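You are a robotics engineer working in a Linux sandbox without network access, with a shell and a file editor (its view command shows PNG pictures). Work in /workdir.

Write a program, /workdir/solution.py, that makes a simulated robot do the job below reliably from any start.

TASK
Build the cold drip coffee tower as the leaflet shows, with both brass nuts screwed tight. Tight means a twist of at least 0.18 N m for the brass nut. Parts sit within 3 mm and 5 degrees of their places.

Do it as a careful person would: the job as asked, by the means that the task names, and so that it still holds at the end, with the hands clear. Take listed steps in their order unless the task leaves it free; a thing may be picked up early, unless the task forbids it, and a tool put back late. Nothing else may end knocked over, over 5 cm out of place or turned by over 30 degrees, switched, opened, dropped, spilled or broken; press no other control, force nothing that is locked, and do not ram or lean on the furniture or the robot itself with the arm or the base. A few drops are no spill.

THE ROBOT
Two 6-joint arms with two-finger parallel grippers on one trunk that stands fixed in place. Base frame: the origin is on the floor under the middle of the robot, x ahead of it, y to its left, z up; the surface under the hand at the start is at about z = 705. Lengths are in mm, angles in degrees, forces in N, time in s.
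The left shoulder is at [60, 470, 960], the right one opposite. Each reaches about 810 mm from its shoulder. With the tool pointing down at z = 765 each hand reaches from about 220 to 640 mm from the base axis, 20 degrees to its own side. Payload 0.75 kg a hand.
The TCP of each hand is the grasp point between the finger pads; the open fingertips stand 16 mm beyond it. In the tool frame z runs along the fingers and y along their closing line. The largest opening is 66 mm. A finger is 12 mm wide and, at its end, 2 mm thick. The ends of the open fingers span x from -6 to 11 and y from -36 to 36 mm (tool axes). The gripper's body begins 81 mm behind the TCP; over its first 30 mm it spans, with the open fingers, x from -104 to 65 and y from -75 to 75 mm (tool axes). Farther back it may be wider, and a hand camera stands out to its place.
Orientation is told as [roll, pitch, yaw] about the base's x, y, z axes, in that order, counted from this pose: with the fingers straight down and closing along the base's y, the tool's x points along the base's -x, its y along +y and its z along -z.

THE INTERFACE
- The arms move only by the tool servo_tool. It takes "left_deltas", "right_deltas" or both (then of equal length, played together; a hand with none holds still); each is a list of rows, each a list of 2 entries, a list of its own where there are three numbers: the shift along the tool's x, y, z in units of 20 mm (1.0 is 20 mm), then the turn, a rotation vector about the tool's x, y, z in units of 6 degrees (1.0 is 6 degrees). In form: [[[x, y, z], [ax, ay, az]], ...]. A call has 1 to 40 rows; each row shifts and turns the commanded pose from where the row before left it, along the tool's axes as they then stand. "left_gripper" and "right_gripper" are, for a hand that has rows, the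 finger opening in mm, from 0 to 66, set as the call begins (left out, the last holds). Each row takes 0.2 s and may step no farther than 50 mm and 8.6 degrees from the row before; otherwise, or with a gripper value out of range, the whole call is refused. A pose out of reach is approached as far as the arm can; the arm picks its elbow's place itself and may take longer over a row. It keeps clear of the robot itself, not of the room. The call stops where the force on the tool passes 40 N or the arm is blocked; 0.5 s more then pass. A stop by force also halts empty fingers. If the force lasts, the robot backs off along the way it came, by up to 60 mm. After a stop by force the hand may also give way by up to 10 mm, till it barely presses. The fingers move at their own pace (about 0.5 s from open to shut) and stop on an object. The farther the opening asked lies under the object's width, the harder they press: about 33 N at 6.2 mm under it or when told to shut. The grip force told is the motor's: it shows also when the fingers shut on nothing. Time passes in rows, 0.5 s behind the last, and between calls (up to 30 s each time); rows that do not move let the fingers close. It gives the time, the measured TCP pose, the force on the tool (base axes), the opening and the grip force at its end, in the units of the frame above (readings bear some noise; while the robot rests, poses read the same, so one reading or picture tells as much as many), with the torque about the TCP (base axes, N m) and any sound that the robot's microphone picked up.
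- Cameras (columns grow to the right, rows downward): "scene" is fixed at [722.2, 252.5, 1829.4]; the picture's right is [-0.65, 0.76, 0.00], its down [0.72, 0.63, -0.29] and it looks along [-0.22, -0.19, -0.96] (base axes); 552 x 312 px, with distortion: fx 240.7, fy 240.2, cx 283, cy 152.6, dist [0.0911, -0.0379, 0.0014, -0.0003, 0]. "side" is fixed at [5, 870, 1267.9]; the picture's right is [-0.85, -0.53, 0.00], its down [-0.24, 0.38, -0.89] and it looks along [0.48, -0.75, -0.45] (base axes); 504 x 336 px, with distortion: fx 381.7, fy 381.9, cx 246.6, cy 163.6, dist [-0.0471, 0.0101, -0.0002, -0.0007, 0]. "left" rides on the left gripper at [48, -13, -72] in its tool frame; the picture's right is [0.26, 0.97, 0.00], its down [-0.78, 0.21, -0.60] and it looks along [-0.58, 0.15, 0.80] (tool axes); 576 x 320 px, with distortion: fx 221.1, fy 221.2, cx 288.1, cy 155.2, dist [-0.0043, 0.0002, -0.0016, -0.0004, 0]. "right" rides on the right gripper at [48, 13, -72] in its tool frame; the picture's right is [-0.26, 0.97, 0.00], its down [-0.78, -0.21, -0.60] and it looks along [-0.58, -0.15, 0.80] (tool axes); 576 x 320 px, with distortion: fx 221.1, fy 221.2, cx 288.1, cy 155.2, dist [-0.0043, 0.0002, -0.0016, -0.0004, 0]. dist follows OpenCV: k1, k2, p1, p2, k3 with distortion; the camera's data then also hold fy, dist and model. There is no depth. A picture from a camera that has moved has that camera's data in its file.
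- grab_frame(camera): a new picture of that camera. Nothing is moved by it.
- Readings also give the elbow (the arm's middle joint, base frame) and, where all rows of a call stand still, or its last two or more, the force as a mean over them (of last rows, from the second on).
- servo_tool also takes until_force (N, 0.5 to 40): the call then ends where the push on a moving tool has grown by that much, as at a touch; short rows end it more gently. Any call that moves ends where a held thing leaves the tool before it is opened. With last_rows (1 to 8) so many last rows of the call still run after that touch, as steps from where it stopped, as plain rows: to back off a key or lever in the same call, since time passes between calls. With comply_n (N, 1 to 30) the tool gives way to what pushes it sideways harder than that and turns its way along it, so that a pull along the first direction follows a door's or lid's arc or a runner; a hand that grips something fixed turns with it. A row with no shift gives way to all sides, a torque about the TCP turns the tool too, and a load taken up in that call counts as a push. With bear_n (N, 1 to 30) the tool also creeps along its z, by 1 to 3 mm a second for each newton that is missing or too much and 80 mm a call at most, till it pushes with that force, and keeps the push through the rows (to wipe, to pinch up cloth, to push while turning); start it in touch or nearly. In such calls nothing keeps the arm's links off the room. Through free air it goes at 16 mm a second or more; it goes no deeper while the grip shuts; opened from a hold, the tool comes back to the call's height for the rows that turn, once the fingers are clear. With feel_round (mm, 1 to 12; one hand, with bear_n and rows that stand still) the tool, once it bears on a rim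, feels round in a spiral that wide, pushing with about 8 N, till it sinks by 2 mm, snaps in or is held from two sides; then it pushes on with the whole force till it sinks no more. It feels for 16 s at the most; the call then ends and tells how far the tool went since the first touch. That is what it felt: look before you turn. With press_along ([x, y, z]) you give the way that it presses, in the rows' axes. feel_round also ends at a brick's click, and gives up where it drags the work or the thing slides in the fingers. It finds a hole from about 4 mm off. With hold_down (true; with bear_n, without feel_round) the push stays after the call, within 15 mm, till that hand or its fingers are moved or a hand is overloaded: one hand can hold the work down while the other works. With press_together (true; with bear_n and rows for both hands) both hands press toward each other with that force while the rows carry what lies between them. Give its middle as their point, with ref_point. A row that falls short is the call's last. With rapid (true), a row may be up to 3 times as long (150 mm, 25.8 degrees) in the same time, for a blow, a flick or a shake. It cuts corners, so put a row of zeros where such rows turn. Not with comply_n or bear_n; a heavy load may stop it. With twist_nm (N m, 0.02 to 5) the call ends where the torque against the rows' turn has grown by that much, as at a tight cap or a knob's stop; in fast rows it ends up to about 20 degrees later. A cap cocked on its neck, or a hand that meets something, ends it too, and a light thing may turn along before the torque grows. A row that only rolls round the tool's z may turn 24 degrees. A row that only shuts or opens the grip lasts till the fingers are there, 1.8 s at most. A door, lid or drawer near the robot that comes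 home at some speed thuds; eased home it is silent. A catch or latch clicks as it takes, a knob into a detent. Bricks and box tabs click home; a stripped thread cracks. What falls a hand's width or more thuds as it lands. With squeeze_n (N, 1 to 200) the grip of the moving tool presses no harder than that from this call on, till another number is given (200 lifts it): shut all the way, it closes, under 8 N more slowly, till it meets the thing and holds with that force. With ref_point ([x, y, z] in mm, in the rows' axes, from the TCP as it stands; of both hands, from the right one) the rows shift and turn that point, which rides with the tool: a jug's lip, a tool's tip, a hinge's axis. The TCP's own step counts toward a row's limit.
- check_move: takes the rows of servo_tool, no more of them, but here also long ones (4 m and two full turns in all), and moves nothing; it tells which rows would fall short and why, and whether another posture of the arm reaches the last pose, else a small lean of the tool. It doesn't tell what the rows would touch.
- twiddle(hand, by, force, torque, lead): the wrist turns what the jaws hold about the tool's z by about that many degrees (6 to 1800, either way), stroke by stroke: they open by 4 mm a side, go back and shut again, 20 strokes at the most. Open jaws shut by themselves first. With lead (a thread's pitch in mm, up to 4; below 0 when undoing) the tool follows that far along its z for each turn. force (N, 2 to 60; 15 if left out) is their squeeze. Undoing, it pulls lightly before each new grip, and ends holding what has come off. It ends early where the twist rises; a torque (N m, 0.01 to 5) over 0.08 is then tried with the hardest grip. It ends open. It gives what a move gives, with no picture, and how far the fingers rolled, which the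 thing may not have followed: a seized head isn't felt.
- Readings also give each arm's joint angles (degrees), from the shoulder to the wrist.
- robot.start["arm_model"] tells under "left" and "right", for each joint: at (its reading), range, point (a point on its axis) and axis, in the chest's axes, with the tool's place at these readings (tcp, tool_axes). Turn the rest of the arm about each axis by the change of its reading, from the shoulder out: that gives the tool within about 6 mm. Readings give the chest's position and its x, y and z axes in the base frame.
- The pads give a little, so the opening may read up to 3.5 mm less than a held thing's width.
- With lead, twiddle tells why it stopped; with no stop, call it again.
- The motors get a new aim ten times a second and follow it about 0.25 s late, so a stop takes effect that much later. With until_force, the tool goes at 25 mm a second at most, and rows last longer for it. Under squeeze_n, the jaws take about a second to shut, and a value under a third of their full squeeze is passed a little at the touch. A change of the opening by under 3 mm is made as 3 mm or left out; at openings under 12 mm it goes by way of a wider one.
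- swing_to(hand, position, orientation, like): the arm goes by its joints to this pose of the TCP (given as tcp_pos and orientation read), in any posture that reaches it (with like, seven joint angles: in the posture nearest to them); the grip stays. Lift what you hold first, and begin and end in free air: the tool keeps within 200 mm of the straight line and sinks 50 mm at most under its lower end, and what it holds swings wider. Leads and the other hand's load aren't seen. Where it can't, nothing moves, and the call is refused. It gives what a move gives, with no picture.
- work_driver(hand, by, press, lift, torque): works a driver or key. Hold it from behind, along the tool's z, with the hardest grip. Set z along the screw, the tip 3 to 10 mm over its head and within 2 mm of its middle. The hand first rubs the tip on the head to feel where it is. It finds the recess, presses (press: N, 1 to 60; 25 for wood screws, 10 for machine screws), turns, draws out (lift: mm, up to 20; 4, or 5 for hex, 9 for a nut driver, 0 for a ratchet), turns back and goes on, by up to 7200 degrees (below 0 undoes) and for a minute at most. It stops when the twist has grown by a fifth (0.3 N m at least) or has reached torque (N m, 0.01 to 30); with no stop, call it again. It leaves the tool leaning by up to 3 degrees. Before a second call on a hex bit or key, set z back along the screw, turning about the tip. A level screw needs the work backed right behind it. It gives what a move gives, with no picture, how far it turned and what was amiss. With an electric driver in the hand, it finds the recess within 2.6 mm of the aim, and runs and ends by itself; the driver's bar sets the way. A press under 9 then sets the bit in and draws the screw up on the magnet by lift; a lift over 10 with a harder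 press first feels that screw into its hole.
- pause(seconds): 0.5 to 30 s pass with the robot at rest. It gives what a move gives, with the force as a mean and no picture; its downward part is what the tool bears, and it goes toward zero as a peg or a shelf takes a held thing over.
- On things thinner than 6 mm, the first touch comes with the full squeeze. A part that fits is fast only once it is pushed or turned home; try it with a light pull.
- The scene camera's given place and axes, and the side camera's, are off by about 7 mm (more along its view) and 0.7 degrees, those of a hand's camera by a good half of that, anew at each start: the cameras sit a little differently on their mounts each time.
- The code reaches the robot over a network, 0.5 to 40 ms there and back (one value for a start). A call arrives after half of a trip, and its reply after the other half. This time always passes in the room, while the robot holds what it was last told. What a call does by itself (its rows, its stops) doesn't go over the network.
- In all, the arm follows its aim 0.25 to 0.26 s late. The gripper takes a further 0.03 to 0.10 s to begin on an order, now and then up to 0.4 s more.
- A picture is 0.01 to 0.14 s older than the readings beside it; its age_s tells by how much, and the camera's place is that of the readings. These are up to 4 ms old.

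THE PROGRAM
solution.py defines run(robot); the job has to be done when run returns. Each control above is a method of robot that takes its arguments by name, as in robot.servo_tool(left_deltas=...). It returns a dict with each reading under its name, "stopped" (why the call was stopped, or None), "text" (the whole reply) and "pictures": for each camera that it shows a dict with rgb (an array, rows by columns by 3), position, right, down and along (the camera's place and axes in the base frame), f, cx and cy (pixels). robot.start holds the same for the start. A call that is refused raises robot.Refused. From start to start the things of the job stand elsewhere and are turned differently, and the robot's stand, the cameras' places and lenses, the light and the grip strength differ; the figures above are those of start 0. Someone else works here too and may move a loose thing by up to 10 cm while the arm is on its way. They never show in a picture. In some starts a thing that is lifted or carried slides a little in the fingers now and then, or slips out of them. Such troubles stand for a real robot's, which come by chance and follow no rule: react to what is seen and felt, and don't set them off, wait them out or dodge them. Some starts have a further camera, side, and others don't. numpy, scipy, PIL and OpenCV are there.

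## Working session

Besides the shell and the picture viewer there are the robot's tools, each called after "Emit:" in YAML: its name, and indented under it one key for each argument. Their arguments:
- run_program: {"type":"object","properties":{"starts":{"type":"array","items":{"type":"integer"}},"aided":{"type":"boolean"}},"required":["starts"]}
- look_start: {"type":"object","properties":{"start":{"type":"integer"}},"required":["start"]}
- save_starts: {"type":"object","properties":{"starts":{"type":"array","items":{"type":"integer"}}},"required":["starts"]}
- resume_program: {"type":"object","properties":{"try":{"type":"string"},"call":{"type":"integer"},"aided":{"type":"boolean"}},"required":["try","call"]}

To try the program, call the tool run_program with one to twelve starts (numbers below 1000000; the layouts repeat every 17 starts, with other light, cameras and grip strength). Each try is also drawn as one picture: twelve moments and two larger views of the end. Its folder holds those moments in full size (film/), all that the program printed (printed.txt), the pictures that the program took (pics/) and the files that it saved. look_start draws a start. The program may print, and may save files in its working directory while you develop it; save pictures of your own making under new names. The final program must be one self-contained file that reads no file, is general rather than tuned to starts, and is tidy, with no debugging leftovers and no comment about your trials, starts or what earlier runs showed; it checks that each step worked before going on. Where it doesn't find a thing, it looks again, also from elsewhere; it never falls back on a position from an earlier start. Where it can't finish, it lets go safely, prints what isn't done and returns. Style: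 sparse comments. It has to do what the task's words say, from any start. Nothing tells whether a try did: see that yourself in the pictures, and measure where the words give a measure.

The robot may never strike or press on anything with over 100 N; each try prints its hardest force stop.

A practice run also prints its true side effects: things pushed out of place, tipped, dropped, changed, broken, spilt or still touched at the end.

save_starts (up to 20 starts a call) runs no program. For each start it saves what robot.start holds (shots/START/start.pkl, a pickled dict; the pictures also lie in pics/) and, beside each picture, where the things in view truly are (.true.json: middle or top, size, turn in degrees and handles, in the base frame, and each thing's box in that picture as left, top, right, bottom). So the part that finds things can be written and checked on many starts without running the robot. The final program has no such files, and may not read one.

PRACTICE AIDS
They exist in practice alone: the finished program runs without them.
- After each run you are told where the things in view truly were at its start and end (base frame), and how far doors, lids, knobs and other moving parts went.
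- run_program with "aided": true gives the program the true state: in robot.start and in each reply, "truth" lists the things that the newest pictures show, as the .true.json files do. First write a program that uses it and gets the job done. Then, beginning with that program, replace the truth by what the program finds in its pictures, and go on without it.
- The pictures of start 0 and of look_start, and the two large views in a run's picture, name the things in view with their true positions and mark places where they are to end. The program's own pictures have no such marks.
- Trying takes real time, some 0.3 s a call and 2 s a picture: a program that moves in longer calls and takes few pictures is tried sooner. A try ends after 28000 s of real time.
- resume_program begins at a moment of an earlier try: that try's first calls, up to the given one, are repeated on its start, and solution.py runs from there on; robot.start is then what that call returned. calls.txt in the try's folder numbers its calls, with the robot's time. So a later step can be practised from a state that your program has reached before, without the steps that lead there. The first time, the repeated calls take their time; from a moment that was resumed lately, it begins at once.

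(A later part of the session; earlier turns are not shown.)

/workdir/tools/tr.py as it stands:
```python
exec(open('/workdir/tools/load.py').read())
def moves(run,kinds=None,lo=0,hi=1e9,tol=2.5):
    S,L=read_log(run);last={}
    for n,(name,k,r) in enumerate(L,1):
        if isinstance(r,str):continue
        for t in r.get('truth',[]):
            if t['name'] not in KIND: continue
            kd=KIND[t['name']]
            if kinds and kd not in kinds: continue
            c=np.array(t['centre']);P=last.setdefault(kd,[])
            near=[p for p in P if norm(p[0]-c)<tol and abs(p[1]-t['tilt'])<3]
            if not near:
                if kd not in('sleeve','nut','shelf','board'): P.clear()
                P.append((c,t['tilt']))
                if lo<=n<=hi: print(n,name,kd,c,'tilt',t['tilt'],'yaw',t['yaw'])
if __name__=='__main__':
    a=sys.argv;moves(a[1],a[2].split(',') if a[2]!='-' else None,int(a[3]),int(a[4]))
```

Emit:
run_program:
  starts: [70,71,74,76,77,78,79,80]
  aided: true

```text
start 70: the program ran to its end; ended at 1591 s after 1003 calls; force stops 0; side effects: none; picture: runs/034_start70/film.png
truly, at the start (base frame, mm): amber jar middle [485.0, 198.0, 740.0], turned -35.0 degrees; jar strainer middle [501.0, 457.0, 722.0], turned 79.0 degrees; grounds cup middle [614.0, 337.0, 746.0], turned -45.0 degrees; stemmed filter middle [392.0, 327.0, 747.0], turned 28.0 degrees; drip spreader middle [372.0, 454.0, 721.0], turned -26.0 degrees; water tank middle [625.0, 203.0, 742.0], turned -131.0 degrees; needle valve middle [368.0, -204.0, 764.0], turned -91.0 degrees; tank lid middle [339.0, -386.0, 721.0], turned 29.0 degrees; tower shelf middle [617.0, -284.0, 719.0], turned -91.0 degrees; brass sleeve middle [453.0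, -196.0, 756.0], turned -91.0 degrees; tower shelf middle [530.0, -282.0, 719.0], turned -91.0 degrees; brass sleeve middle [451.0, -311.0, 756.0], turned -91.0 degrees; brass nut middle [461.0, -385.0, 722.0], turned -179.0 degrees; brass nut middle [639.0, -144.0, 713.0], turned 161.0 degrees; tower parts board middle [492.0, -282.0, 719.0], turned -91.0 degrees; drip tower base middle [522.0, 40.0, 817.0], turned -90.0 degrees
truly, at the end (base frame, mm): amber jar middle [379.0, -25.0, 757.0], turned -26.0 degrees; jar strainer middle [380.0, -25.0, 789.0], turned 42.0 degrees; grounds cup middle [379.0, -26.0, 836.0], turned -65.0 degrees; stemmed filter middle [380.0, -25.0, 857.0], turned 6.0 degrees; drip spreader middle [379.0, -26.0, 869.0], turned -73.0 degrees; water tank middle [379.0, -26.0, 937.0], turned -138.0 degrees; needle valve middle [380.0, -26.0, 946.0], turned -67.0 degrees; tank lid middle [380.0, -27.0, 975.0], turned 109.0 degrees; tower shelf middle [379.0, -26.0, 909.0], turned -96.0 degrees; brass sleeve middle [371.0, -101.0, 862.0], turned -98.0 degrees; tower shelf middle [379.0, -27.0, 815.0], turned 84.0 degrees; brass sleeve middle [388.0, 48.0, 862.0], turned -79.0 degrees; brass nut middle [387.0, 49.0, 922.0], turned -164.0 degrees; brass nut middle [371.0, -101.0, 922.0], turned 72.0 degrees; teal gym shorts middle [420.0, -633.0, 740.0], its own corners (two of the hem, then the upper outer ends) [[469.0, -644.0, 706.0], [464.0, -527.0, 706.0], [353.0, -514.0, 710.0], [330.0, -662.0, 707.0]], the middle of its top edge [399.0, -556.0, 706.0], 18% lying open; glassware board middle [503.0, 347.0, 709.0], turned -89.0 degrees
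truly, parts that move: coffee mill crank turns from 0 (shut) to 360 (open) degrees: 0 at the start, 0 to 0 on the way, 0 at the end
 0.17 0.16]
 988     off gate [ 0.02 -1.89  3.97] [ 0.1   0.19 -0.  ]
 991     measured 0.62 0.64 238 [0.18 0.17 0.16]
 991     off gate [ 0.95 -0.17 -3.85] [ 1.03 -0.07 -0.02]
 991     off seat [ 1.06 -0.08  2.04] [ 1.03 -0.07 -0.02]
 994     measured 0.61 0.63 244 [0.18 0.17 0.16]
 994     off seat [1.28 0.21 2.02] [ 1.56 -0.29 -0.02]
 998     measured 0.63 0.67 276 [0.17 0.15 0.19]
 998     placed [ 0.25 -0.1  -0.3 ] [-0.88  0.81  0.01]
== checkpoint 14 call 1001 t 1584 cpu 137
DONE 1590.5

start 71: the program ran to its end; ended at 1451 s after 860 calls; force stops 0; side effects: none; picture: runs/034_start71/film.png
truly, at the start (base frame, mm): amber jar middle [423.0, 259.0, 745.0], turned 63.0 degrees; jar strainer middle [385.0, 475.0, 722.0], turned 77.0 degrees; grounds cup middle [247.0, 240.0, 746.0], turned 160.0 degrees; stemmed filter middle [350.0, 396.0, 747.0], turned -66.0 degrees; drip spreader middle [221.0, 352.0, 720.0], turned 122.0 degrees; water tank middle [550.0, 81.0, 742.0], turned 4.0 degrees; needle valve middle [272.0, -200.0, 764.0], turned -90.0 degrees; tank lid middle [221.0, -310.0, 720.0], turned 73.0 degrees; tower shelf middle [522.0, -275.0, 719.0], turned -90.0 degrees; brass sleeve middle [357.0, -190.0, 756.0], turned -90.0 degrees; tower shelf middle [435.0, -275.0, 719.0], turned -90.0 degrees; brass sleeve middle [357.0, -305.0, 756.0], turned -90.0 degrees; brass nut middle [288.0, -388.0, 722.0], turned 47.0 degrees; brass nut middle [370.0, -408.0, 715.0], turned -137.0 degrees; tower parts board middle [397.0, -275.0, 719.0], turned -90.0 degrees; drip tower base middle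 [422.0, 40.0, 817.0], turned -90.0 degrees
truly, at the end (base frame, mm): amber jar middle [349.0, -15.0, 757.0], turned 66.0 degrees; jar strainer middle [349.0, -14.0, 789.0], turned -75.0 degrees; grounds cup middle [349.0, -16.0, 836.0], turned -80.0 degrees; stemmed filter middle [348.0, -16.0, 857.0], turned -96.0 degrees; drip spreader middle [348.0, -16.0, 869.0], turned -38.0 degrees; water tank middle [349.0, -16.0, 937.0], turned 5.0 degrees; needle valve middle [350.0, -16.0, 946.0], turned -174.0 degrees; tank lid middle [350.0, -17.0, 975.0], turned -53.0 degrees; tower shelf middle [349.0, -16.0, 815.0], turned -90.0 degrees; brass sleeve middle [349.0, 59.0, 862.0], turned -91.0 degrees; tower shelf middle [349.0, -16.0, 909.0], turned -90.0 degrees; brass sleeve middle [349.0, -90.0, 862.0], turned -2.0 degrees; brass nut middle [349.0, 59.0, 922.0], turned -176.0 degrees; brass nut middle [349.0, -91.0, 922.0], turned 4.0 degrees; teal gym shorts middle [320.0, -633.0, 740.0], its own corners (two of the hem, then the upper outer ends) [[369.0, -644.0, 706.0], [364.0, -527.0, 706.0], [253.0, -514.0, 710.0], [230.0, -662.0, 707.0]], the middle of its top edge [299.0, -556.0, 706.0], 18% lying open; coffee mill crank middle [540.0, -687.0, 903.0], turned to 0.0 degrees (shut 0.0, open 360.0)
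truly, parts that move: coffee mill crank turns from 0 (shut) to 360 (open) degrees: 0 at the start, 0 to 0 on the way, 0 at the end; coffee mill drawer slides from 0 (shut) to 75 (open) mm: 0 at the start, 0 to 0 on the way, 0 at the end
5 0.17 0.13]
 845     off gate [-0.86  0.38  2.4 ] [-0.06  0.14  0.  ]
 848     measured 0.67 0.71 235 [0.17 0.18 0.13]
 848     off gate [-0.12  0.96 -4.36] [ 0.03 -0.51 -0.  ]
 848     off seat [-0.06  0.96  1.52] [ 0.03 -0.51 -0.  ]
 851     measured 0.66 0.69 233 [0.17 0.19 0.13]
 851     off seat [0.32 1.51 0.66] [ 0.58 -0.98 -0.  ]
 855     measured 0.68 0.65 271 [0.15 0.16 0.16]
 855     placed [ 0.55 -0.6  -0.05] [ 0.29 -0.47 -0.  ]
== checkpoint 14 call 858 t 1445 cpu 148
DONE 1451.3

start 74: the program ran to its end; ended at 1365 s after 805 calls; force stops 0; side effects: none; picture: runs/034_start74/film.png
truly, at the start (base frame, mm): amber jar middle [602.0, 271.0, 736.0], turned -21.0 degrees; jar strainer middle [333.0, 461.0, 722.0], turned 135.0 degrees; grounds cup middle [591.0, 645.0, 732.0], turned 3.0 degrees; stemmed filter middle [260.0, 359.0, 743.0], turned 38.0 degrees; drip spreader middle [295.0, 561.0, 721.0], turned 161.0 degrees; water tank middle [537.0, 406.0, 751.0], turned 119.0 degrees; needle valve middle [321.0, -113.0, 764.0], turned -88.0 degrees; tank lid middle [339.0, -176.0, 721.0], turned -68.0 degrees; tower shelf middle [609.0, -247.0, 719.0], turned 90.0 degrees; brass sleeve middle [405.0, -99.0, 756.0], turned -88.0 degrees; tower shelf middle [486.0, -181.0, 719.0], turned -88.0 degrees; brass sleeve middle [410.0, -214.0, 756.0], turned -88.0 degrees; brass nut middle [542.0, -45.0, 715.0], turned 90.0 degrees; brass nut middle [300.0, -277.0, 722.0], turned -48.0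 degrees; drip tower base middle [472.0, 140.0, 817.0], turned -90.0 degrees; tower parts board middle [448.0, -182.0, 719.0], turned -88.0 degrees
truly, at the end (base frame, mm): amber jar middle [348.0, 62.0, 757.0], turned 26.0 degrees; jar strainer middle [347.0, 62.0, 789.0], turned -163.0 degrees; grounds cup middle [348.0, 60.0, 836.0], turned 86.0 degrees; stemmed filter middle [347.0, 60.0, 857.0], turned -160.0 degrees; drip spreader middle [348.0, 60.0, 869.0], turned 72.0 degrees; water tank middle [348.0, 61.0, 937.0], turned 32.0 degrees; needle valve middle [348.0, 62.0, 946.0], turned -130.0 degrees; tank lid middle [347.0, 62.0, 975.0], turned -99.0 degrees; tower shelf middle [348.0, 61.0, 909.0], turned 90.0 degrees; brass sleeve middle [348.0, 136.0, 862.0], turned -103.0 degrees; tower shelf middle [348.0, 61.0, 815.0], turned -90.0 degrees; brass sleeve middle [348.0, -13.0, 862.0], turned -9.0 degrees; brass nut middle [348.0, -13.0, 922.0], turned 45.0 degrees; brass nut middle [349.0, 137.0, 922.0], turned -148.0 degrees; teal gym shorts middle [370.0, -533.0, 740.0], its own corners (two of the hem, then the upper outer ends) [[419.0, -544.0, 706.0], [414.0, -427.0, 706.0], [303.0, -414.0, 710.0], [280.0, -562.0, 707.0]], the middle of its top edge [349.0, -456.0, 706.0], 18% lying open; coffee mill crank middle [590.0, -587.0, 903.0], turned to 0.0 degrees (shut 0.0, open 360.0)
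truly, parts that move: coffee mill crank turns from 0 (shut) to 360 (open) degrees: 0 at the start, 0 to 0 on the way, 0 at the end; coffee mill drawer slides from 0 (shut) to 75 (open) mm: 0 at the start, 0 to 0 on the way, 0 at the end
0.12 0.13 0.11]
 790     off gate [ 0.95 -0.35 -7.25] [-0.11 -0.16  0.  ]
 793     measured 0.67 0.62 315 [0.12 0.13 0.12]
 793     off gate [0.19 0.48 3.08] [-0.2  -0.55  0.  ]
 796     measured 0.68 0.66 222 [0.16 0.18 0.14]
 796     off gate [ 0.63  0.26 -5.09] [ 1.35 -1.72 -0.  ]
 796     off seat [0.72 0.32 1.  ] [ 1.35 -1.72 -0.  ]
 800     measured 0.69 0.66 268 [0.12 0.13 0.14]
 800     placed [ 0.37  0.26 -0.52] [ 0.11  1.15 -0.01]
== checkpoint 14 call 803 t 1358 cpu 123
DONE 1365.2

start 76: the program ran to its end; ended at 1320 s after 765 calls; force stops 0; side effects: none; picture: runs/034_start76/film.png
truly, at the start (base frame, mm): amber jar middle [580.0, 207.0, 740.0], turned 123.0 degrees; jar strainer middle [475.0, 451.0, 722.0], turned -172.0 degrees; grounds cup middle [306.0, 547.0, 732.0], turned -2.0 degrees; stemmed filter middle [301.0, 335.0, 747.0], turned -109.0 degrees; drip spreader middle [382.0, 389.0, 721.0], turned -78.0 degrees; water tank middle [471.0, 257.0, 751.0], turned -93.0 degrees; needle valve middle [304.0, -206.0, 764.0], turned -84.0 degrees; tank lid middle [302.0, -139.0, 717.0], turned -31.0 degrees; tower shelf middle [560.0, -257.0, 719.0], turned -84.0 degrees; brass sleeve middle [388.0, -188.0, 756.0], turned -84.0 degrees; tower shelf middle [474.0, -265.0, 719.0], turned -84.0 degrees; brass sleeve middle [399.0, -303.0, 756.0], turned -84.0 degrees; brass nut middle [353.0, -370.0, 722.0], turned -41.0 degrees; brass nut middle [404.0, -359.0, 722.0], turned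 -84.0 degrees; drip tower base middle [472.0, 40.0, 817.0], turned -90.0 degrees; tower parts board middle [436.0, -269.0, 719.0], turned -84.0 degrees
truly, at the end (base frame, mm): amber jar middle [350.0, 1.0, 757.0], turned 121.0 degrees; jar strainer middle [349.0, 1.0, 789.0], turned -133.0 degrees; grounds cup middle [349.0, 1.0, 836.0], turned -99.0 degrees; stemmed filter middle [348.0, 1.0, 857.0], turned -36.0 degrees; drip spreader middle [348.0, 1.0, 869.0], turned -30.0 degrees; water tank middle [349.0, 1.0, 937.0], turned -97.0 degrees; needle valve middle [348.0, 1.0, 946.0], turned -114.0 degrees; tank lid middle [348.0, 1.0, 975.0], turned -57.0 degrees; tower shelf middle [349.0, 1.0, 909.0], turned -91.0 degrees; brass sleeve middle [349.0, -74.0, 862.0], turned -84.0 degrees; tower shelf middle [349.0, 1.0, 815.0], turned -91.0 degrees; brass sleeve middle [351.0, 76.0, 862.0], turned -85.0 degrees; brass nut middle [349.0, -73.0, 922.0], turned 33.0 degrees; brass nut middle [351.0, 77.0, 922.0], turned -21.0 degrees; teal gym shorts middle [370.0, -633.0, 740.0], its own corners (two of the hem, then the upper outer ends) [[419.0, -644.0, 706.0], [414.0, -527.0, 706.0], [303.0, -514.0, 710.0], [280.0, -662.0, 707.0]], the middle of its top edge [349.0, -556.0, 706.0], 18% lying open; glassware board middle [437.0, 358.0, 709.0], turned -90.0 degrees
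truly, parts that move: coffee mill crank turns from 0 (shut) to 360 (open) degrees: 0 at the start, 0 to 0 on the way, 0 at the end
0.13 0.16 0.07]
 750     off gate [-0.28 -0.85  3.76] [ 0.11 -0.34 -0.  ]
 753     measured 0.67 0.63 212 [0.19 0.22 0.08]
 753     off gate [ 1.06  0.94 -4.  ] [ 0.27 -0.5  -0.  ]
 753     off seat [1.08 0.92 2.05] [ 0.27 -0.5  -0.  ]
 756     measured 0.65 0.71 207 [0.17 0.2  0.08]
 756     off seat [0.74 0.58 1.87] [ 0.67 -0.44 -0.  ]
 760     measured 0.65 0.59 254 [0.11 0.18 0.11]
 760     placed [ 0.02  0.16 -0.78] [-0.9   0.7  -0.01]
== checkpoint 14 call 763 t 1314 cpu 145
DONE 1320.2

start 77: the program ran to its end; ended at 1432 s after 852 calls; force stops 0; side effects: none; picture: runs/034_start77/film.png
truly, at the start (base frame, mm): amber jar middle [669.0, 200.0, 745.0], turned -139.0 degrees; jar strainer middle [377.0, 217.0, 722.0], turned -178.0 degrees; grounds cup middle [537.0, 388.0, 746.0], turned -84.0 degrees; stemmed filter middle [358.0, 347.0, 743.0], turned -179.0 degrees; drip spreader middle [396.0, 414.0, 721.0], turned 178.0 degrees; water tank middle [508.0, 140.0, 740.0], turned 144.0 degrees; needle valve middle [423.0, -264.0, 764.0], turned -89.0 degrees; tank lid middle [376.0, -368.0, 720.0], turned 154.0 degrees; tower shelf middle [724.0, -379.0, 719.0], turned 104.0 degrees; brass sleeve middle [508.0, -252.0, 756.0], turned -89.0 degrees; tower shelf middle [588.0, -335.0, 719.0], turned -89.0 degrees; brass sleeve middle [510.0, -367.0, 756.0], turned -89.0 degrees; brass nut middle [432.0, -434.0, 722.0], turned -172.0 degrees; brass nut middle [527.0, -457.0, 722.0], turned 100.0 degrees; glassware board middle [543.0, 286.0, 709.0], turned -97.0 degrees; tower parts board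 middle [550.0, -336.0, 719.0], turned -89.0 degrees
truly, at the end (base frame, mm): amber jar middle [412.0, -18.0, 757.0], turned -112.0 degrees; jar strainer middle [412.0, -18.0, 789.0], turned 178.0 degrees; grounds cup middle [412.0, -17.0, 836.0], turned -114.0 degrees; stemmed filter middle [412.0, -16.0, 857.0], turned -54.0 degrees; drip spreader middle [412.0, -17.0, 869.0], turned -137.0 degrees; water tank middle [411.0, -18.0, 937.0], turned -172.0 degrees; needle valve middle [411.0, -18.0, 946.0], turned -138.0 degrees; tank lid middle [410.0, -19.0, 975.0], turned 46.0 degrees; tower shelf middle [412.0, -18.0, 909.0], turned -93.0 degrees; brass sleeve middle [408.0, -93.0, 862.0], turned -93.0 degrees; tower shelf middle [412.0, -18.0, 815.0], turned -94.0 degrees; brass sleeve middle [416.0, 57.0, 862.0], turned -18.0 degrees; brass nut middle [416.0, 57.0, 922.0], turned -99.0 degrees; brass nut middle [407.0, -93.0, 922.0], turned 109.0 degrees; teal gym shorts middle [470.0, -683.0, 740.0], its own corners (two of the hem, then the upper outer ends) [[519.0, -694.0, 706.0], [514.0, -577.0, 706.0], [403.0, -564.0, 710.0], [380.0, -712.0, 707.0]], the middle of its top edge [449.0, -606.0, 706.0], 18% lying open
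truly, parts that move: coffee mill crank turns from 0 (shut) to 360 (open) degrees: 0 at the start, 0 to 0 on the way, 0 at the end; coffee mill drawer slides from 0 (shut) to 75 (open) mm: 0 at the start, 0 to 0 on the way, 0 at the end
.12 0.13]
 837     off gate [-0.59 -1.57 -8.27] [-0.98  0.33  0.  ]
 840     measured 0.65 0.66 271 [0.13 0.12 0.13]
 840     off gate [-0.31 -0.41 -2.36] [-0.64  0.44  0.  ]
 843     measured 0.66 0.71 248 [0.14 0.12 0.13]
 843     off gate [-0.61 -0.67 -4.75] [-0.29  0.25 -0.  ]
 843     off seat [-0.56 -0.61  1.38] [-0.29  0.25 -0.  ]
 847     measured 0.66 0.65 293 [0.12 0.12 0.16]
 847     placed [-0.69 -0.16  0.39] [-0.51  2.09 -0.  ]
== checkpoint 14 call 850 t 1426 cpu 125
DONE 1431.7

start 78: the program ran to its end; ended at 1808 s after 1068 calls; force stops 0; side effects: none; picture: runs/034_start78/film.png
truly, at the start (base frame, mm): amber jar middle [645.0, 175.0, 736.0], turned 74.0 degrees; jar strainer middle [507.0, 522.0, 722.0], turned 18.0 degrees; grounds cup middle [625.0, 592.0, 732.0], turned 1.0 degrees; stemmed filter middle [309.0, 376.0, 743.0], turned 33.0 degrees; drip spreader middle [417.0, 533.0, 720.0], turned -71.0 degrees; water tank middle [495.0, 245.0, 742.0], turned -173.0 degrees; needle valve middle [372.0, -150.0, 764.0], turned -90.0 degrees; tank lid middle [337.0, -202.0, 721.0], turned -173.0 degrees; tower shelf middle [665.0, -280.0, 719.0], turned -118.0 degrees; brass sleeve middle [457.0, -140.0, 756.0], turned -90.0 degrees; tower shelf middle [535.0, -225.0, 719.0], turned -90.0 degrees; brass sleeve middle [457.0, -255.0, 756.0], turned -90.0 degrees; brass nut middle [316.0, -125.0, 715.0], turned -29.0 degrees; brass nut middle [379.0, -320.0, 722.0], turned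 -2.0 degrees; tower parts board middle [497.0, -225.0, 719.0], turned -90.0 degrees; drip tower base middle [522.0, 90.0, 817.0], turned -90.0 degrees
truly, at the end (base frame, mm): amber jar middle [366.0, 14.0, 757.0], turned 90.0 degrees; jar strainer middle [366.0, 13.0, 789.0], turned 49.0 degrees; grounds cup middle [366.0, 14.0, 836.0], turned -123.0 degrees; stemmed filter middle [365.0, 14.0, 857.0], turned -174.0 degrees; drip spreader middle [366.0, 14.0, 869.0], turned -163.0 degrees; water tank middle [366.0, 13.0, 937.0], turned 124.0 degrees; needle valve middle [367.0, 13.0, 946.0], turned -76.0 degrees; tank lid middle [366.0, 13.0, 975.0], turned 155.0 degrees; tower shelf middle [366.0, 14.0, 909.0], turned -91.0 degrees; brass sleeve middle [364.0, -61.0, 862.0], turned -93.0 degrees; tower shelf middle [366.0, 14.0, 815.0], turned -91.0 degrees; brass sleeve middle [368.0, 89.0, 862.0], turned -27.0 degrees; brass nut middle [364.0, -61.0, 922.0], turned 13.0 degrees; brass nut middle [368.0, 89.0, 922.0], turned 56.0 degrees; teal gym shorts middle [420.0, -583.0, 740.0], its own corners (two of the hem, then the upper outer ends) [[469.0, -594.0, 706.0], [464.0, -477.0, 706.0], [353.0, -464.0, 710.0], [330.0, -612.0, 707.0]], the middle of its top edge [399.0, -506.0, 706.0], 18% lying open; glassware board middle [497.0, 405.0, 709.0], turned -90.0 degrees
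truly, parts that move: coffee mill crank turns from 0 (shut) to 360 (open) degrees: 0 at the start, 0 to 0 on the way, 0 at the end
[0.15 0.14 0.15]
1053     off gate [-0.25 -1.1   0.02] [-1.07 -0.1   0.01]
1056     measured 0.68 0.7 244 [0.16 0.15 0.15]
1056     off gate [ 0.45 -0.29 -3.35] [-0.81 -0.22  0.01]
1056     off seat [ 0.5  -0.27  2.84] [-0.81 -0.22  0.01]
1059     measured 0.68 0.73 242 [0.17 0.16 0.15]
1059     off seat [1.06 0.32 1.43] [-0.32 -0.64  0.01]
1063     measured 0.67 0.7 290 [0.13 0.14 0.16]
1063     placed [0.01 0.14 0.15] [ 0.46 -0.14 -0.  ]
== checkpoint 14 call 1066 t 1802 cpu 226
DONE 1808.0

start 79: the program ran to its end; ended at 1314 s after 777 calls; force stops 0; side effects: none; picture: runs/034_start79/film.png
truly, at the start (base frame, mm): amber jar middle [484.0, 255.0, 740.0], turned 140.0 degrees; jar strainer middle [427.0, 427.0, 722.0], turned 107.0 degrees; grounds cup middle [595.0, 463.0, 746.0], turned 22.0 degrees; stemmed filter middle [295.0, 289.0, 747.0], turned -58.0 degrees; drip spreader middle [459.0, 514.0, 721.0], turned -165.0 degrees; water tank middle [589.0, 103.0, 742.0], turned -72.0 degrees; needle valve middle [322.0, -150.0, 764.0], turned -90.0 degrees; tank lid middle [327.0, -230.0, 721.0], turned -90.0 degrees; tower shelf middle [572.0, -225.0, 719.0], turned -90.0 degrees; brass sleeve middle [407.0, -140.0, 756.0], turned -90.0 degrees; tower shelf middle [495.0, -276.0, 719.0], turned 89.0 degrees; brass sleeve middle [407.0, -255.0, 756.0], turned -90.0 degrees; brass nut middle [332.0, -295.0, 722.0], turned 38.0 degrees; brass nut middle [416.0, -188.0, 722.0], turned -158.0 degrees; tower parts board middle [447.0, -225.0, 719.0], turned -90.0 degrees; drip tower base middle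 [472.0, 90.0, 817.0], turned -90.0 degrees
truly, at the end (base frame, mm): amber jar middle [341.0, 11.0, 757.0], turned 138.0 degrees; jar strainer middle [341.0, 11.0, 789.0], turned 156.0 degrees; grounds cup middle [340.0, 12.0, 836.0], turned 51.0 degrees; stemmed filter middle [340.0, 13.0, 857.0], turned 15.0 degrees; drip spreader middle [341.0, 12.0, 869.0], turned 144.0 degrees; water tank middle [341.0, 11.0, 937.0], turned -102.0 degrees; needle valve middle [342.0, 11.0, 946.0], turned -58.0 degrees; tank lid middle [342.0, 11.0, 975.0], turned -113.0 degrees; tower shelf middle [340.0, 12.0, 815.0], turned -91.0 degrees; brass sleeve middle [340.0, -63.0, 862.0], turned -137.0 degrees; tower shelf middle [341.0, 11.0, 909.0], turned 89.0 degrees; brass sleeve middle [342.0, 87.0, 862.0], turned -34.0 degrees; brass nut middle [339.0, -63.0, 922.0], turned -32.0 degrees; brass nut middle [342.0, 87.0, 922.0], turned 176.0 degrees; teal gym shorts middle [370.0, -583.0, 740.0], its own corners (two of the hem, then the upper outer ends) [[419.0, -594.0, 706.0], [414.0, -477.0, 706.0], [303.0, -464.0, 710.0], [280.0, -612.0, 707.0]], the middle of its top edge [349.0, -506.0, 706.0], 18% lying open; coffee mill crank middle [590.0, -637.0, 903.0], turned to 0.0 degrees (shut 0.0, open 360.0)
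truly, parts that move: coffee mill crank turns from 0 (shut) to 360 (open) degrees: 0 at the start, 0 to 0 on the way, 0 at the end
28 [0.12 0.13 0.13]
 762     off gate [0.72 0.81 3.86] [-0.13 -0.    0.  ]
 765     measured 0.66 0.71 262 [0.12 0.13 0.14]
 765     off gate [ 0.42  0.61 -4.05] [ 0.04 -0.35  0.  ]
 765     off seat [0.45 0.66 2.09] [ 0.04 -0.35  0.  ]
 768     measured 0.65 0.72 265 [0.12 0.13 0.13]
 768     off seat [0.61 1.09 2.07] [ 0.58 -0.47  0.  ]
 772     measured 0.66 0.7 283 [0.12 0.13 0.15]
 772     placed [ 0.45 -0.37  0.06] [ 0.81 -0.28 -0.  ]
== checkpoint 14 call 775 t 1308 cpu 126
DONE 1313.8

start 80: the program ran to its end; ended at 1275 s after 760 calls; force stops 0; side effects: none; picture: runs/034_start80/film.png
truly, at the start (base frame, mm): amber jar middle [529.0, 337.0, 745.0], turned 40.0 degrees; jar strainer middle [425.0, 561.0, 722.0], turned 177.0 degrees; grounds cup middle [503.0, 431.0, 746.0], turned 25.0 degrees; stemmed filter middle [256.0, 405.0, 747.0], turned -142.0 degrees; drip spreader middle [251.0, 543.0, 721.0], turned 18.0 degrees; water tank middle [383.0, 371.0, 751.0], turned 62.0 degrees; needle valve middle [272.0, -100.0, 764.0], turned -90.0 degrees; tank lid middle [213.0, -74.0, 718.0], turned -150.0 degrees; tower shelf middle [540.0, -232.0, 719.0], turned 71.0 degrees; brass sleeve middle [357.0, -90.0, 756.0], turned -90.0 degrees; tower shelf middle [419.0, -230.0, 719.0], turned 89.0 degrees; brass sleeve middle [357.0, -205.0, 756.0], turned -90.0 degrees; brass nut middle [241.0, -208.0, 722.0], turned -49.0 degrees; brass nut middle [261.0, -262.0, 722.0], turned -18.0 degrees; tower parts board middle [397.0, -175.0, 719.0], turned -90.0 degrees; drip tower base middle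 [422.0, 140.0, 817.0], turned -90.0 degrees
truly, at the end (base frame, mm): amber jar middle [346.0, 60.0, 757.0], turned 79.0 degrees; jar strainer middle [346.0, 60.0, 789.0], turned 111.0 degrees; grounds cup middle [345.0, 59.0, 836.0], turned 65.0 degrees; stemmed filter middle [346.0, 60.0, 857.0], turned -27.0 degrees; drip spreader middle [345.0, 60.0, 869.0], turned -123.0 degrees; water tank middle [345.0, 59.0, 937.0], turned 0.0 degrees; needle valve middle [345.0, 59.0, 946.0], turned -155.0 degrees; tank lid middle [346.0, 59.0, 975.0], turned 83.0 degrees; tower shelf middle [345.0, 59.0, 815.0], turned 85.0 degrees; brass sleeve middle [352.0, 134.0, 862.0], turned -111.0 degrees; tower shelf middle [345.0, 59.0, 909.0], turned 85.0 degrees; brass sleeve middle [339.0, -15.0, 862.0], turned -142.0 degrees; brass nut middle [352.0, 134.0, 922.0], turned -144.0 degrees; brass nut middle [338.0, -15.0, 922.0], turned -171.0 degrees; teal gym shorts middle [320.0, -533.0, 740.0], its own corners (two of the hem, then the upper outer ends) [[369.0, -544.0, 706.0], [364.0, -427.0, 706.0], [253.0, -414.0, 710.0], [230.0, -562.0, 707.0]], the middle of its top edge [299.0, -456.0, 706.0], 18% lying open; coffee mill crank middle [540.0, -587.0, 903.0], turned to 0.0 degrees (shut 0.0, open 360.0)
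truly, parts that move: coffee mill crank turns from 0 (shut) to 360 (open) degrees: 0 at the start, 0 to 0 on the way, 0 at the end; coffee mill drawer slides from 0 (shut) to 75 (open) mm: 0 at the start, 0 to 0 on the way, 0 at the end
98 [0.17 0.17 0.13]
 745     off gate [-0.43  0.19  2.76] [-0.2   0.18  0.  ]
 748     measured 0.66 0.74 220 [0.18 0.19 0.13]
 748     off gate [ 0.2   0.28 -4.07] [ 0.02 -0.05 -0.  ]
 748     off seat [0.27 0.3  1.82] [ 0.02 -0.05 -0.  ]
 751     measured 0.64 0.7 219 [0.19 0.2  0.14]
 751     off seat [0.5  0.54 2.12] [ 0.42 -0.47 -0.  ]
 755     measured 0.62 0.66 287 [0.16 0.18 0.17]
 755     placed [0.34 0.13 1.17] [-1.25  0.77  0.01]
== checkpoint 14 call 758 t 1268 cpu 113
DONE 1274.7
```

```bash
cd /workdir && tools/sum.sh 034 170 | awk '/===/{n=0} {if(n++<22)print}'; cat tools/sum.sh
```

```text
=== /workdir/runs/034_start70 DONE 1590.5 == checkpoint 14 call 1001 t 1584 cpu 137
 520     tight at -0.05 [0.   0.   0.   0.31]
 793     astray
 881     tight at 0.11 [0.   0.   0.   0.32]
=== /workdir/runs/034_start71 DONE 1451.3 == checkpoint 14 call 858 t 1445 cpu 148
!! TROUBLE call 147 t 306: the shelf is not where it was @ install > lay > fetch > pick
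 160   found [('shelf', ([ 498., -300.,  719.]), 0, (1.68))]
 169   found [('shelf', ([ 498., -300.,  719.]), 0, (1.9))]
 543     tight at 0.38 [0.   0.   0.   0.24 0.28]
!! TROUBLE call 554 t 984: the right arm was stopped: stopped in row 6 (right hand): the held thing left the tool;  @ install > lay > fetch > pick > line > send > play
 557   lost from the hand nut 0.0 [ 369.65 -405.44  755.76]
 567   found [('nut', ([ 369., -405.,  715.]), 13, (1.23))]
 574   found [('nut', ([ 369., -405.,  715.]), 14, (1.36))]
!! TROUBLE call 602 t 1057: the nut or the tower is not to be seen @ install > lay > lower > gauge
 750     tight at 0.61 [0.  0.  0.  0.3]
=== /workdir/runs/034_start74 DONE 1365.2 == checkpoint 14 call 803 t 1358 cpu 123
 560     tight at -0.86 [0.   0.   0.   0.31]
 681     tight at -0.27 [0.   0.   0.   0.28]
=== /workdir/runs/034_start76 DONE 1320.2 == checkpoint 14 call 763 t 1314 cpu 145
 526     tight at -0.23 [0.  0.  0.  0.3]
 644     tight at -0.31 [0.   0.   0.   0.37]
=== /workdir/runs/034_start77 DONE 1431.7 == checkpoint 14 call 850 t 1426 cpu 125
 362   detour ((4.637097511482053), 'right', ([ 609.58, -397.79,  714.  ]), ([0., 0., 1.]), (29.999999999999993))
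!! TROUBLE call 371 t 682: the fingers missed the shelf @ install > lay > fetch > pick
 381   found [('shelf', ([ 731., -377.,  715.]), 9, (1.44))]
 388   found [('shelf', ([ 731., -377.,  715.]), 9, (1.61))]
 388   detour ((4.466500660343173), 'right', ([ 609.58, -397.79,  714.  ]), ([ 0., -0.,  1.]), (29.999999999999993))
!! TROUBLE call 400 t 720: the hand does not get to the shelf @ install > lay > fetch > pick
 411   found [('shelf', ([ 731., -377.,  715.]), 8, (1.42))]
 418   found [('shelf', ([ 731., -377.,  715.]), 8, (1.58))]
 418   detour ((2.0568719000272373), 'right', ([ 609.58, -397.79,  714.  ]), ([0., 0., 1.]), (29.999999999999993))
 444   found [('shelf', ([ 611., -395.,  718.]), 0, (1.78))]
 451   found [('shelf', ([ 611., -395.,  718.]), 0, (1.99))]
 615     tight at -0.55 [0.  0.  0.  0.3]
 740     tight at -1.91 [0.   0.   0.   0.26]
=== /workdir/runs/034_start78 DONE 1808.0 == checkpoint 14 call 1066 t 1802 cpu 226
!! TROUBLE call 176 t 374: the right arm was stopped: stopped in row 6 (right hand): the held thing left the tool;  @ install > lay > fetch > pick > line > send > play
 179   lost from the hand shelf 0.0 [ 537.74 -224.25  769.29]
 189   found [('shelf', ([ 533., -224.,  719.]), 5, (1.93))]
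 196   found [('shelf', ([ 534., -224.,  719.]), 0, (2.02))]
 232   detour ((14.11202778952469), 'left', ([431.16, 403.58, 741.  ]), ([1., 0., 0.]), (95.00000000000001))
 260   found [('cup', ([462., 408., 741.]), 90, (1.45))]
 269   found [('cup', ([463., 408., 741.]), 89, (1.62))]
 718     tight at -0.08 [0.   0.   0.   0.27]
 837     tight at 0.06 [0.   0.   0.   0.26]
!! TROUBLE call 850 t 1421: the left arm was stopped: stopped in row 7 (left hand): the held thing left the tool;  @ install > lay > fetch > pick > line > send > play
 852   lost from the hand tank 0.0 [494.19 244.59 787.31]
 863   found [('tank', ([493., 244., 742.]), 0, (1.33))]
 872   found [('tank', ([493., 244., 743.]), 0, (0.94))]
 924   found []
!! TROUBLE call 924 t 1559: the tank is nowhere to be seen @ recover > regain > find_again
 939   found [('tank', ([437., 220., 742.]), 0, (1.52))]
 948   found [('tank', ([438., 220., 742.]), 0, (1.8))]
=== /workdir/runs/034_start79 DONE 1313.8 == checkpoint 14 call 775 t 1308 cpu 126
 537     tight at -0.04 [0.   0.   0.   0.26]
 654     tight at -0.84 [0.   0.   0.   0.29]
=== /workdir/runs/034_start80 DONE 1274.7 == checkpoint 14 call 758 t 1268 cpu 113
 530     tight at 0.71 [0.   0.   0.   0.1  0.42]
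 642     tight at -0.9 [0.   0.   0.   0.37]
#!/bin/sh
# usage: sum.sh NNN
for d in /workdir/runs/$1_start*; do echo "=== $d $(grep -E '^DONE|GAVE UP' $d/printed.txt | cut -c1-150) $(grep checkpoint $d/printed.txt | tail -1)"; grep -E "TROUBLE|SOUND|found|lost|astray|detour|Error|tight at" $d/printed.txt | sed 's/np.float64//g; s/array//g; s/the commanded pose is now the measured one//' | cut -c1-${2:-210}; done
```

```bash
cd /workdir && python tools/tr.py 034_start78 tank 840 960 | cut -c1-160 | head -30; sed -n '/call 850/,/ 960 /p' runs/034_start78/printed.txt | sed 's/np.float64//g; s/array//g' | cut -c1-200 | head -60
```

```text
867 servo_tool tank [439. 221. 742.] tilt 0 yaw -174.0
958 servo_tool tank [439. 220. 786.] tilt 0 yaw -174.0
959 servo_tool tank [365.  13. 971.] tilt 0 yaw 125.0
!! TROUBLE call 850 t 1421: the left arm was stopped: stopped in row 7 (left hand): the held thing left the tool; the commanded pose is now the measured one @ install > lay > fetch > pick > line > sen
 852   lost from the hand tank 0.0 [494.19 244.59 787.31]
 863   found [('tank', ([493., 244., 742.]), 0, (1.33))]
 872   found [('tank', ([493., 244., 743.]), 0, (0.94))]
 924   found []
!! TROUBLE call 924 t 1559: the tank is nowhere to be seen @ recover > regain > find_again
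 939   found [('tank', ([437., 220., 742.]), 0, (1.52))]
 948   found [('tank', ([438., 220., 742.]), 0, (1.8))]
 948     placed [  72.1   206.24 -194.53] [0. 0. 0.]
 948   tank plan 14.54 left [437.62 219.83 742.47] 0.0 [-2.7   0.   65.09] 35.0
 952     refit tank [ 1.46  0.28 -0.39] 0.73 221
 956     at grasp [ 0.38 -0.95  0.  ] 0.0
 957     opening 56.5
 963     measured 0.71 0.7 350 [0.13 0.12 0.06]
 963     palm room 60.0
 964       sink [ 1.43  1.34 -1.96]
 965       sink [-1.53 -0.64 -0.37]
 966       sink [-1.38  0.01 -2.03]
 967       sink [-1.23 -0.3  -0.71]
 969     measured 0.73 0.69 363 [0.12 0.16 0.07]
 969     off gate [-2.49 -1.29  5.35] [-0.48  0.11  0.01]
 970       sink [-0.1   1.   -0.37]
 971       sink [ 0.09 -0.2   0.79]
 973     measured 0.71 0.72 357 [0.12 0.12 0.06]
 973     off gate [-0.12 -0.06  7.12] [ 0.24  0.22 -0.  ]
 976     measured 0.72 0.71 359 [0.12 0.12 0.06]
 976     off gate [ 1.6  -0.47 -0.32] [ 2.06  0.84 -0.02]
 976     stir (2, 3)
 979     measured 0.73 0.77 325 [0.11 0.12 0.05]
 979     off gate [-0.72 -0.97 -6.77] [-1.12 -0.05  0.01]
 979     off seat [-0.57 -0.97  7.2 ] [-1.12 -0.05  0.01]
 982     measured 0.73 0.75 320 [0.11 0.12 0.05]
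 982     off seat [-0.36 -0.86  1.59] [-0.45  0.07  0.  ]
 985     measured 0.73 0.74 319 [0.11 0.12 0.05]
 985     off seat [-0.37 -0.89  1.5 ] [-0.27  0.    0.  ]
 989     measured 0.72 0.69 434 [0.15 0.18 0.09]
 989     placed [ 0.24 -1.22  0.6 ] [-0.51 -0.3   0.  ]
== checkpoint 12 call 992 t 1698 cpu 216
 992   valve plan 12.78 right [ 371.23 -150.73  763.58] 0.0 [-0.7  -2.61 99.09] 35.0
 998     refit valve [ 0.76  1.38 -0.43] 0.6 122
1000     at grasp [0.42 0.78 1.  ] 0.0
1001     opening 12.2
1007     measured 0.71 0.65 243 [0.17 0.32 0.31]
1007     palm room 60.0
1008       sink [-0.03  0.91  0.23]
1009       sink [-0.57 -0.39 -0.03]
1011     measured 0.71 0.7 182 [0.19 0.36 0.19]
1011     off gate [-0.68 -1.26  4.67] [-1.78  0.01  0.01]
1012       sink [-0.46  0.22 -0.44]
1014     measured 0.72 0.72 180 [0.18 0.35 0.18]
1014     off gate [0.05 0.36 5.29] [ 0.12 -0.23 -0.  ]
1017     measured 0.71 0.7 127 [0.37 0.84 0.18]
1017     off gate [ 0.25 -0.28 -6.47] [-0.38 -0.09  0.  ]
1017     off seat [ 0.29 -0.37 15.77] [-0.38 -0.09  0.  ]
1020     measured 0.71 0.64 90 [0.76 1.24 0.19]
1020     off seat [-0.11 -1.49  0.71] [-1.07  0.02  0.  ]
1024     measured 0.7 0.7 145 [0.42 1.11 0.19]
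1024     placed [ 0.07 -1.71 -0.02] [-1.51  0.08  0.  ]
== checkpoint 13 call 1027 t 1751 cpu 220
1027   lid plan 12.73 right [ 336.33 -202.52  721.83] 0.0 [-0.   -1.58 23.85] 28.0
```

```bash
cd /workdir && for s in 70 71 74 76 77 78 79 80; do echo $s $(grep checkpoint runs/034_start$s/printed.txt | awk '{printf "%s:%d ", $3, $5-p; p=$5}') stirs $(grep -c stir runs/034_start$s/printed.txt); done; sed -n '/checkpoint 10 /,/checkpoint 11 /p' runs/034_start70/printed.txt | sed 's/np.float64//g; s/array//g' | grep -v measured | cut -c1-160 | head -90
```

```text
70 stock:58 near:25 1:27 2:29 3:34 4:33 5:35 6:38 7:43 8:35 9:39 10:124 11:361 12:33 13:48 14:39 stirs 11
71 stock:57 near:25 1:27 2:32 3:67 4:34 5:29 6:33 7:37 8:33 9:36 10:133 11:207 12:36 13:34 14:38 stirs 2
74 stock:65 near:26 1:34 2:33 3:46 4:40 5:33 6:38 7:41 8:36 9:48 10:120 11:121 12:44 13:35 14:43 stirs 0
76 stock:56 near:25 1:33 2:28 3:39 4:33 5:30 6:38 7:34 8:37 9:49 10:124 11:118 12:41 13:37 14:41 stirs 2
77 stock:67 near:25 1:30 2:27 3:42 4:32 5:30 6:37 7:35 8:37 9:128 10:125 11:125 12:34 13:37 14:39 stirs 0
78 stock:73 near:25 1:35 2:30 3:69 4:71 5:31 6:103 7:54 8:39 9:47 10:141 11:119 12:155 13:35 14:39 stirs 10
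79 stock:57 near:25 1:30 2:29 3:48 4:39 5:33 6:50 7:34 8:42 9:35 10:115 11:117 12:47 13:32 14:42 stirs 1
80 stock:57 near:25 1:31 2:31 3:42 4:35 5:33 6:36 7:44 8:35 9:38 10:123 11:112 12:40 13:35 14:41 stirs 0
== checkpoint 10 call 520 t 918 cpu 95
 520   nut plan 6.5 right [ 639.33 -132.47  711.49] 0.0 [-1.35 -2.34 21.09] 35.0
 526     refit nut [ 0.78  1.48 -0.81] 0.61 72
 532     at grasp [ 0.16 -0.33  1.54] 0.0
 533     opening 28.1
 539     palm room 60.0
 540       sink [-0.1  -2.06 -3.89]
 541       sink [ 0.6  -0.5  -0.37]
 542       sink [-1.   -0.17 -0.01]
 543       sink [-0.21  0.22 -0.03]
 545     off gate [-1.31 -1.92  6.46] [-1.25 -0.31  0.02]
 546       sink [-0.34 -0.42 -1.18]
 548     off gate [ 0.15 -0.01  4.84] [-0.23 -0.39  0.  ]
 551     off gate [ 0.09 -0.15 -0.99] [-1.97  2.65  0.02]
 551     stir (2, 3)
 556     off gate [-0.76 -0.86 -3.98] [-19.02  11.34   0.29]
 556     stir (3, 4.5)
 559     off gate [ 2.9   3.39 -0.77] [-3.26  3.77  0.02]
 561       sink [3.73 2.97 3.32]
 562       sink [4.3  3.34 3.51]
 563       sink [4.81 2.24 1.77]
 564       sink [4.55 2.12 3.  ]
 566     off gate [ 4.15 -1.19  9.32] [-7.05  2.66  0.06]
 567       sink [6.75 0.16 3.74]
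 568       sink [5.36 2.73 2.78]
 569       sink [4.26 2.71 2.59]
 570       sink [4.78 2.05 3.12]
 572     off gate [ 4.82 -0.88  9.48] [-7.03  3.02  0.06]
 573       sink [3.93 2.43 3.89]
 574       sink [4.84 1.2  2.91]
 575       sink [4.53 1.3  3.39]
 576       sink [4.17 2.14 3.48]
 578     off gate [3.1  0.88 9.91] [-5.99  4.03  0.05]
 579       sink [5.21 1.73 2.58]
 580       sink [4.91 2.36 2.88]
 581       sink [5.94 3.15 2.32]
 582       sink [5.48 1.8  2.09]
 584     off gate [4.79 0.04 8.22] [-6.16  4.18  0.05]
 587     off gate [ 5.04  0.14 -0.31] [-7.2   3.05  0.05]
 587     stir (2, 3)
 590     off gate [ 4.32 -0.21 -0.44] [-5.72  2.98  0.03]
 590     stir (3, 4.5)
 593     off gate [7.36 4.66 1.16] [-2.71  3.54 -0.  ]
 595       sink [5.04 1.96 4.13]
 596       sink [4.99 1.73 4.14]
 597       sink [4.48 2.07 3.86]
 598       sink [4.85 1.91 3.87]
 600     off gate [5.61 3.87 9.23] [-4.57  2.9   0.02]
 601       sink [ 6.75 -0.78  3.49]
 602       sink [ 5.02 -0.04  3.4 ]
 603       sink [ 4.87 -0.21  3.38]
 604       sink [5.05 1.21 3.61]
 606     off gate [ 4.29 -0.33  9.39] [-6.91  4.64  0.05]
 607       sink [ 7.57 -0.44  3.75]
 608       sink [5.57 0.06 3.82]
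 609       sink [5.55 1.06 3.73]
 610       sink [5.86 0.66 3.73]
 612     off gate [ 4.85 -0.65  9.62] [-7.32  3.5   0.06]
 613       sink [6.72 0.65 3.92]
 614       sink [6.08 0.32 4.04]
 615       sink [ 5.97 -0.11  3.83]
 616       sink [6.26 0.62 4.01]
 618     off gate [ 5.3  -1.15  9.89] [-6.84  4.28  0.04]
 621     off gate [  6.41 -11.46  -4.48] [-7.12  5.21  0.  ]
 623       sink [6.67 0.47 2.51]
 624       sink [4.99 0.5  2.99]
 625       sink [ 8.04 -0.53  3.  ]
 626       sink [5.5  0.27 1.45]
 628     off gate [ 6.33 -0.87  8.76] [-6.03  4.48  0.02]
 629       sink [5.91 0.37 2.3 ]
 630       sink [ 4.45 -0.15  2.61]
 631       sink [5.04 0.58 3.12]
 632       sink [5.92 0.74 2.38]
 634     off gate [ 4.56 -1.45  7.56] [-6.18  4.23  0.04]
 635       sink [6.63 0.84 2.2 ]
 636       sink [6.54 0.34 1.96]
 637       sink [ 5.95 -0.1   2.44]
 638       sink [4.98 0.18 3.35]
 640     off gate [4.84 0.04 9.32] [-6.51  4.36  0.05]
 641       sink [ 5.43 -1.02  2.72]
 642       sink [5.27 0.96 1.62]
 643       sink [6.3  0.42 2.94]
 644       sink [6.85 0.14 3.22]
 646     off gate [ 6.31 -0.65  9.22] [-6.86  4.03  0.05]
 649     off gate [ 8.24 -7.7   1.84] [-5.03  4.35  0.01]
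 649     stir (2, 3)
 652     off gate [ 6.16 -1.75 -5.64] [-6.    6.54 -0.  ]
 654       sink [7.01 1.48 2.2 ]
 655       sink [6.15 1.39 2.45]
 656       sink [6.91 0.23 2.35]
```

```bash
cd /workdir && sed -n '/checkpoint 10 /,/checkpoint 11 /p' runs/034_start70/printed.txt | sed 's/np.float64//g; s/array//g' | grep -v "measured\|sink" | cut -c1-160 | sed -n '28,90p'; python tools/tr.py 034_start70 nut,base 520 800 | cut -c1-120 | awk 'NR%3==0' | head -50
```

```text
 628     off gate [ 6.33 -0.87  8.76] [-6.03  4.48  0.02]
 634     off gate [ 4.56 -1.45  7.56] [-6.18  4.23  0.04]
 640     off gate [4.84 0.04 9.32] [-6.51  4.36  0.05]
 646     off gate [ 6.31 -0.65  9.22] [-6.86  4.03  0.05]
 649     off gate [ 8.24 -7.7   1.84] [-5.03  4.35  0.01]
 649     stir (2, 3)
 652     off gate [ 6.16 -1.75 -5.64] [-6.    6.54 -0.  ]
 659     off gate [ 3.29 -2.14 10.66] [-6.31  4.14  0.08]
 665     off gate [5.93 0.1  8.22] [-6.55  4.23  0.07]
 671     off gate [ 4.56 -2.01  9.49] [-6.73  4.42  0.07]
 677     off gate [ 6.4  -2.49  8.68] [-6.5   4.17  0.05]
 680     off gate [ 1.4  -3.92 -2.53] [-5.66  6.21  0.02]
 680     stir (2, 3)
 683     off gate [ 4.59 -3.19 -0.73] [-7.54  1.38  0.09]
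 683     stir (3, 4.5)
 686     off gate [ 4.4  -2.7   1.06] [-5.75  2.31  0.07]
 693     off gate [ 4.26 -1.72  8.34] [-5.82  3.7   0.07]
 699     off gate [ 5.66 -1.82  9.91] [-8.09  4.6   0.12]
 705     off gate [ 3.66 -2.68  8.09] [-4.91  6.34  0.03]
 711     off gate [ 5.23 -0.74 10.98] [-6.33  3.96  0.09]
 714     off gate [ 2.21 -1.1   0.38] [-6.01  4.48  0.05]
 714     stir (2, 3)
 717     off gate [ 3.88 -1.36  0.26] [-5.75  3.41  0.05]
 717     stir (3, 4.5)
 720     off gate [ 4.09 -1.2  -0.34] [-6.24  5.57  0.02]
 727     off gate [ 4.85 -1.34 10.97] [-7.51  2.56  0.1 ]
 733     off gate [2.03 0.18 8.87] [-6.57  5.35  0.08]
 739     off gate [ 3.28 -0.35  9.96] [-7.34  3.07  0.11]
 745     off gate [ 2.07 -2.14  8.43] [-6.28  5.86  0.08]
 748     off gate [ 1.35 -2.87  3.15] [-4.22  6.82  0.03]
 748     stir (2, 3)
 751     off gate [3.71 0.33 0.69] [-6.37  2.66  0.07]
 751     stir (3, 4.5)
 754     off gate [ 2.73  0.13 -0.07] [-6.9   3.63  0.09]
 761     off gate [ 3.07 -1.85  8.04] [-6.5   3.02  0.09]
 767     off gate [ 3.98 -1.6   7.97] [-7.36  5.73  0.09]
 773     off gate [ 3.61 -1.31  8.7 ] [-6.23  4.92  0.09]
 779     off gate [ 3.34 -1.07  9.87] [-7.19  3.31  0.11]
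 782     off gate [ 2.18  1.68 -3.5 ] [-5.78  6.63  0.03]
 782     off seat [2.25 1.71 3.5 ] [-5.78  6.63  0.03]
 785     off seat [1.78 2.35 2.86] [-5.3   6.85  0.01]
 789     placed [-0.6  -0.33  0.65] [-0.03  0.15  0.  ]
 793     astray
 796     stroke 0 6.16 [-4.12 -1.68 26.54]
 803     stroke 1 7.09 [ 0.2   0.1  -0.56]
 809     stroke 2 6.51 [-0.85  0.4  -0.18]
 815     stroke 3 5.59 [-0.66  0.38  1.1 ]
 821     stroke 4 4.38 [-0.45  1.56  1.88]
 824       twist 30.0 0.04 27.8 [-0.12 -0.7 ]
 825       twist 60.0 0.0 27.8 [-0.1  -0.49]
 826       twist 90.0 -0.03 27.8 [-0.52 -0.39]
 827       twist 120.0 -0.02 27.8 [-0.71 -0.1 ]
 828       twist 150.0 0.01 27.8 [-0.29  0.11]
 829       twist 180.0 -0.07 27.8 [-0.61  0.5 ]
 830       twist 210.0 -0.05 27.8 [0.01 0.79]
 831       twist 240.0 -0.04 27.8 [0.22 0.49]
 832       twist 270.0 -0.06 27.8 [0.52 0.38]
 835     stroke 5 3.65 [-1.71  0.53  1.98]
 838       twist 30.0 -0.04 27.8 [ 0.11 -0.19]
 839       twist 60.0 0.02 27.8 [-0.11 -0.29]
 840       twist 90.0 -0.01 27.8 [ 0.01 -0.09]
 841       twist 120.0 -0.04 27.8 [-0.1  -0.09]
 842       twist 150.0 -0.03 27.8 [-0.21  0.09]
540 servo_tool nut [359. -93. 939.] tilt 4 yaw 161.0
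552 servo_tool nut [371.  58. 922.] tilt 0 yaw -163.0
557 servo_tool nut [363. -89. 931.] tilt 29 yaw 157.0
567 servo_tool nut [366. -92. 941.] tilt 32 yaw 157.0
588 servo_tool nut [375.  56. 922.] tilt 0 yaw -163.0
591 servo_tool nut [384.  51. 922.] tilt 0 yaw -167.0
594 servo_tool nut [371. -90. 945.] tilt 50 yaw 152.0
604 servo_tool nut [362. -99. 940.] tilt 49 yaw 152.0
623 servo_tool nut [ 363. -100.  944.] tilt 2 yaw 160.0
647 servo_tool nut [ 365. -104.  936.] tilt 1 yaw 158.0
654 servo_tool nut [363. -96. 947.] tilt 2 yaw 157.0
681 servo_tool nut [365. -98. 935.] tilt 9 yaw 154.0
688 servo_tool nut [366. -96. 943.] tilt 19 yaw 150.0
742 servo_tool nut [ 367. -101.  943.] tilt 18 yaw 145.0
786 servo_tool nut [364. -99. 929.] tilt 0 yaw 146.0
800 servo_tool nut [387.  50. 922.] tilt 0 yaw -166.0
```

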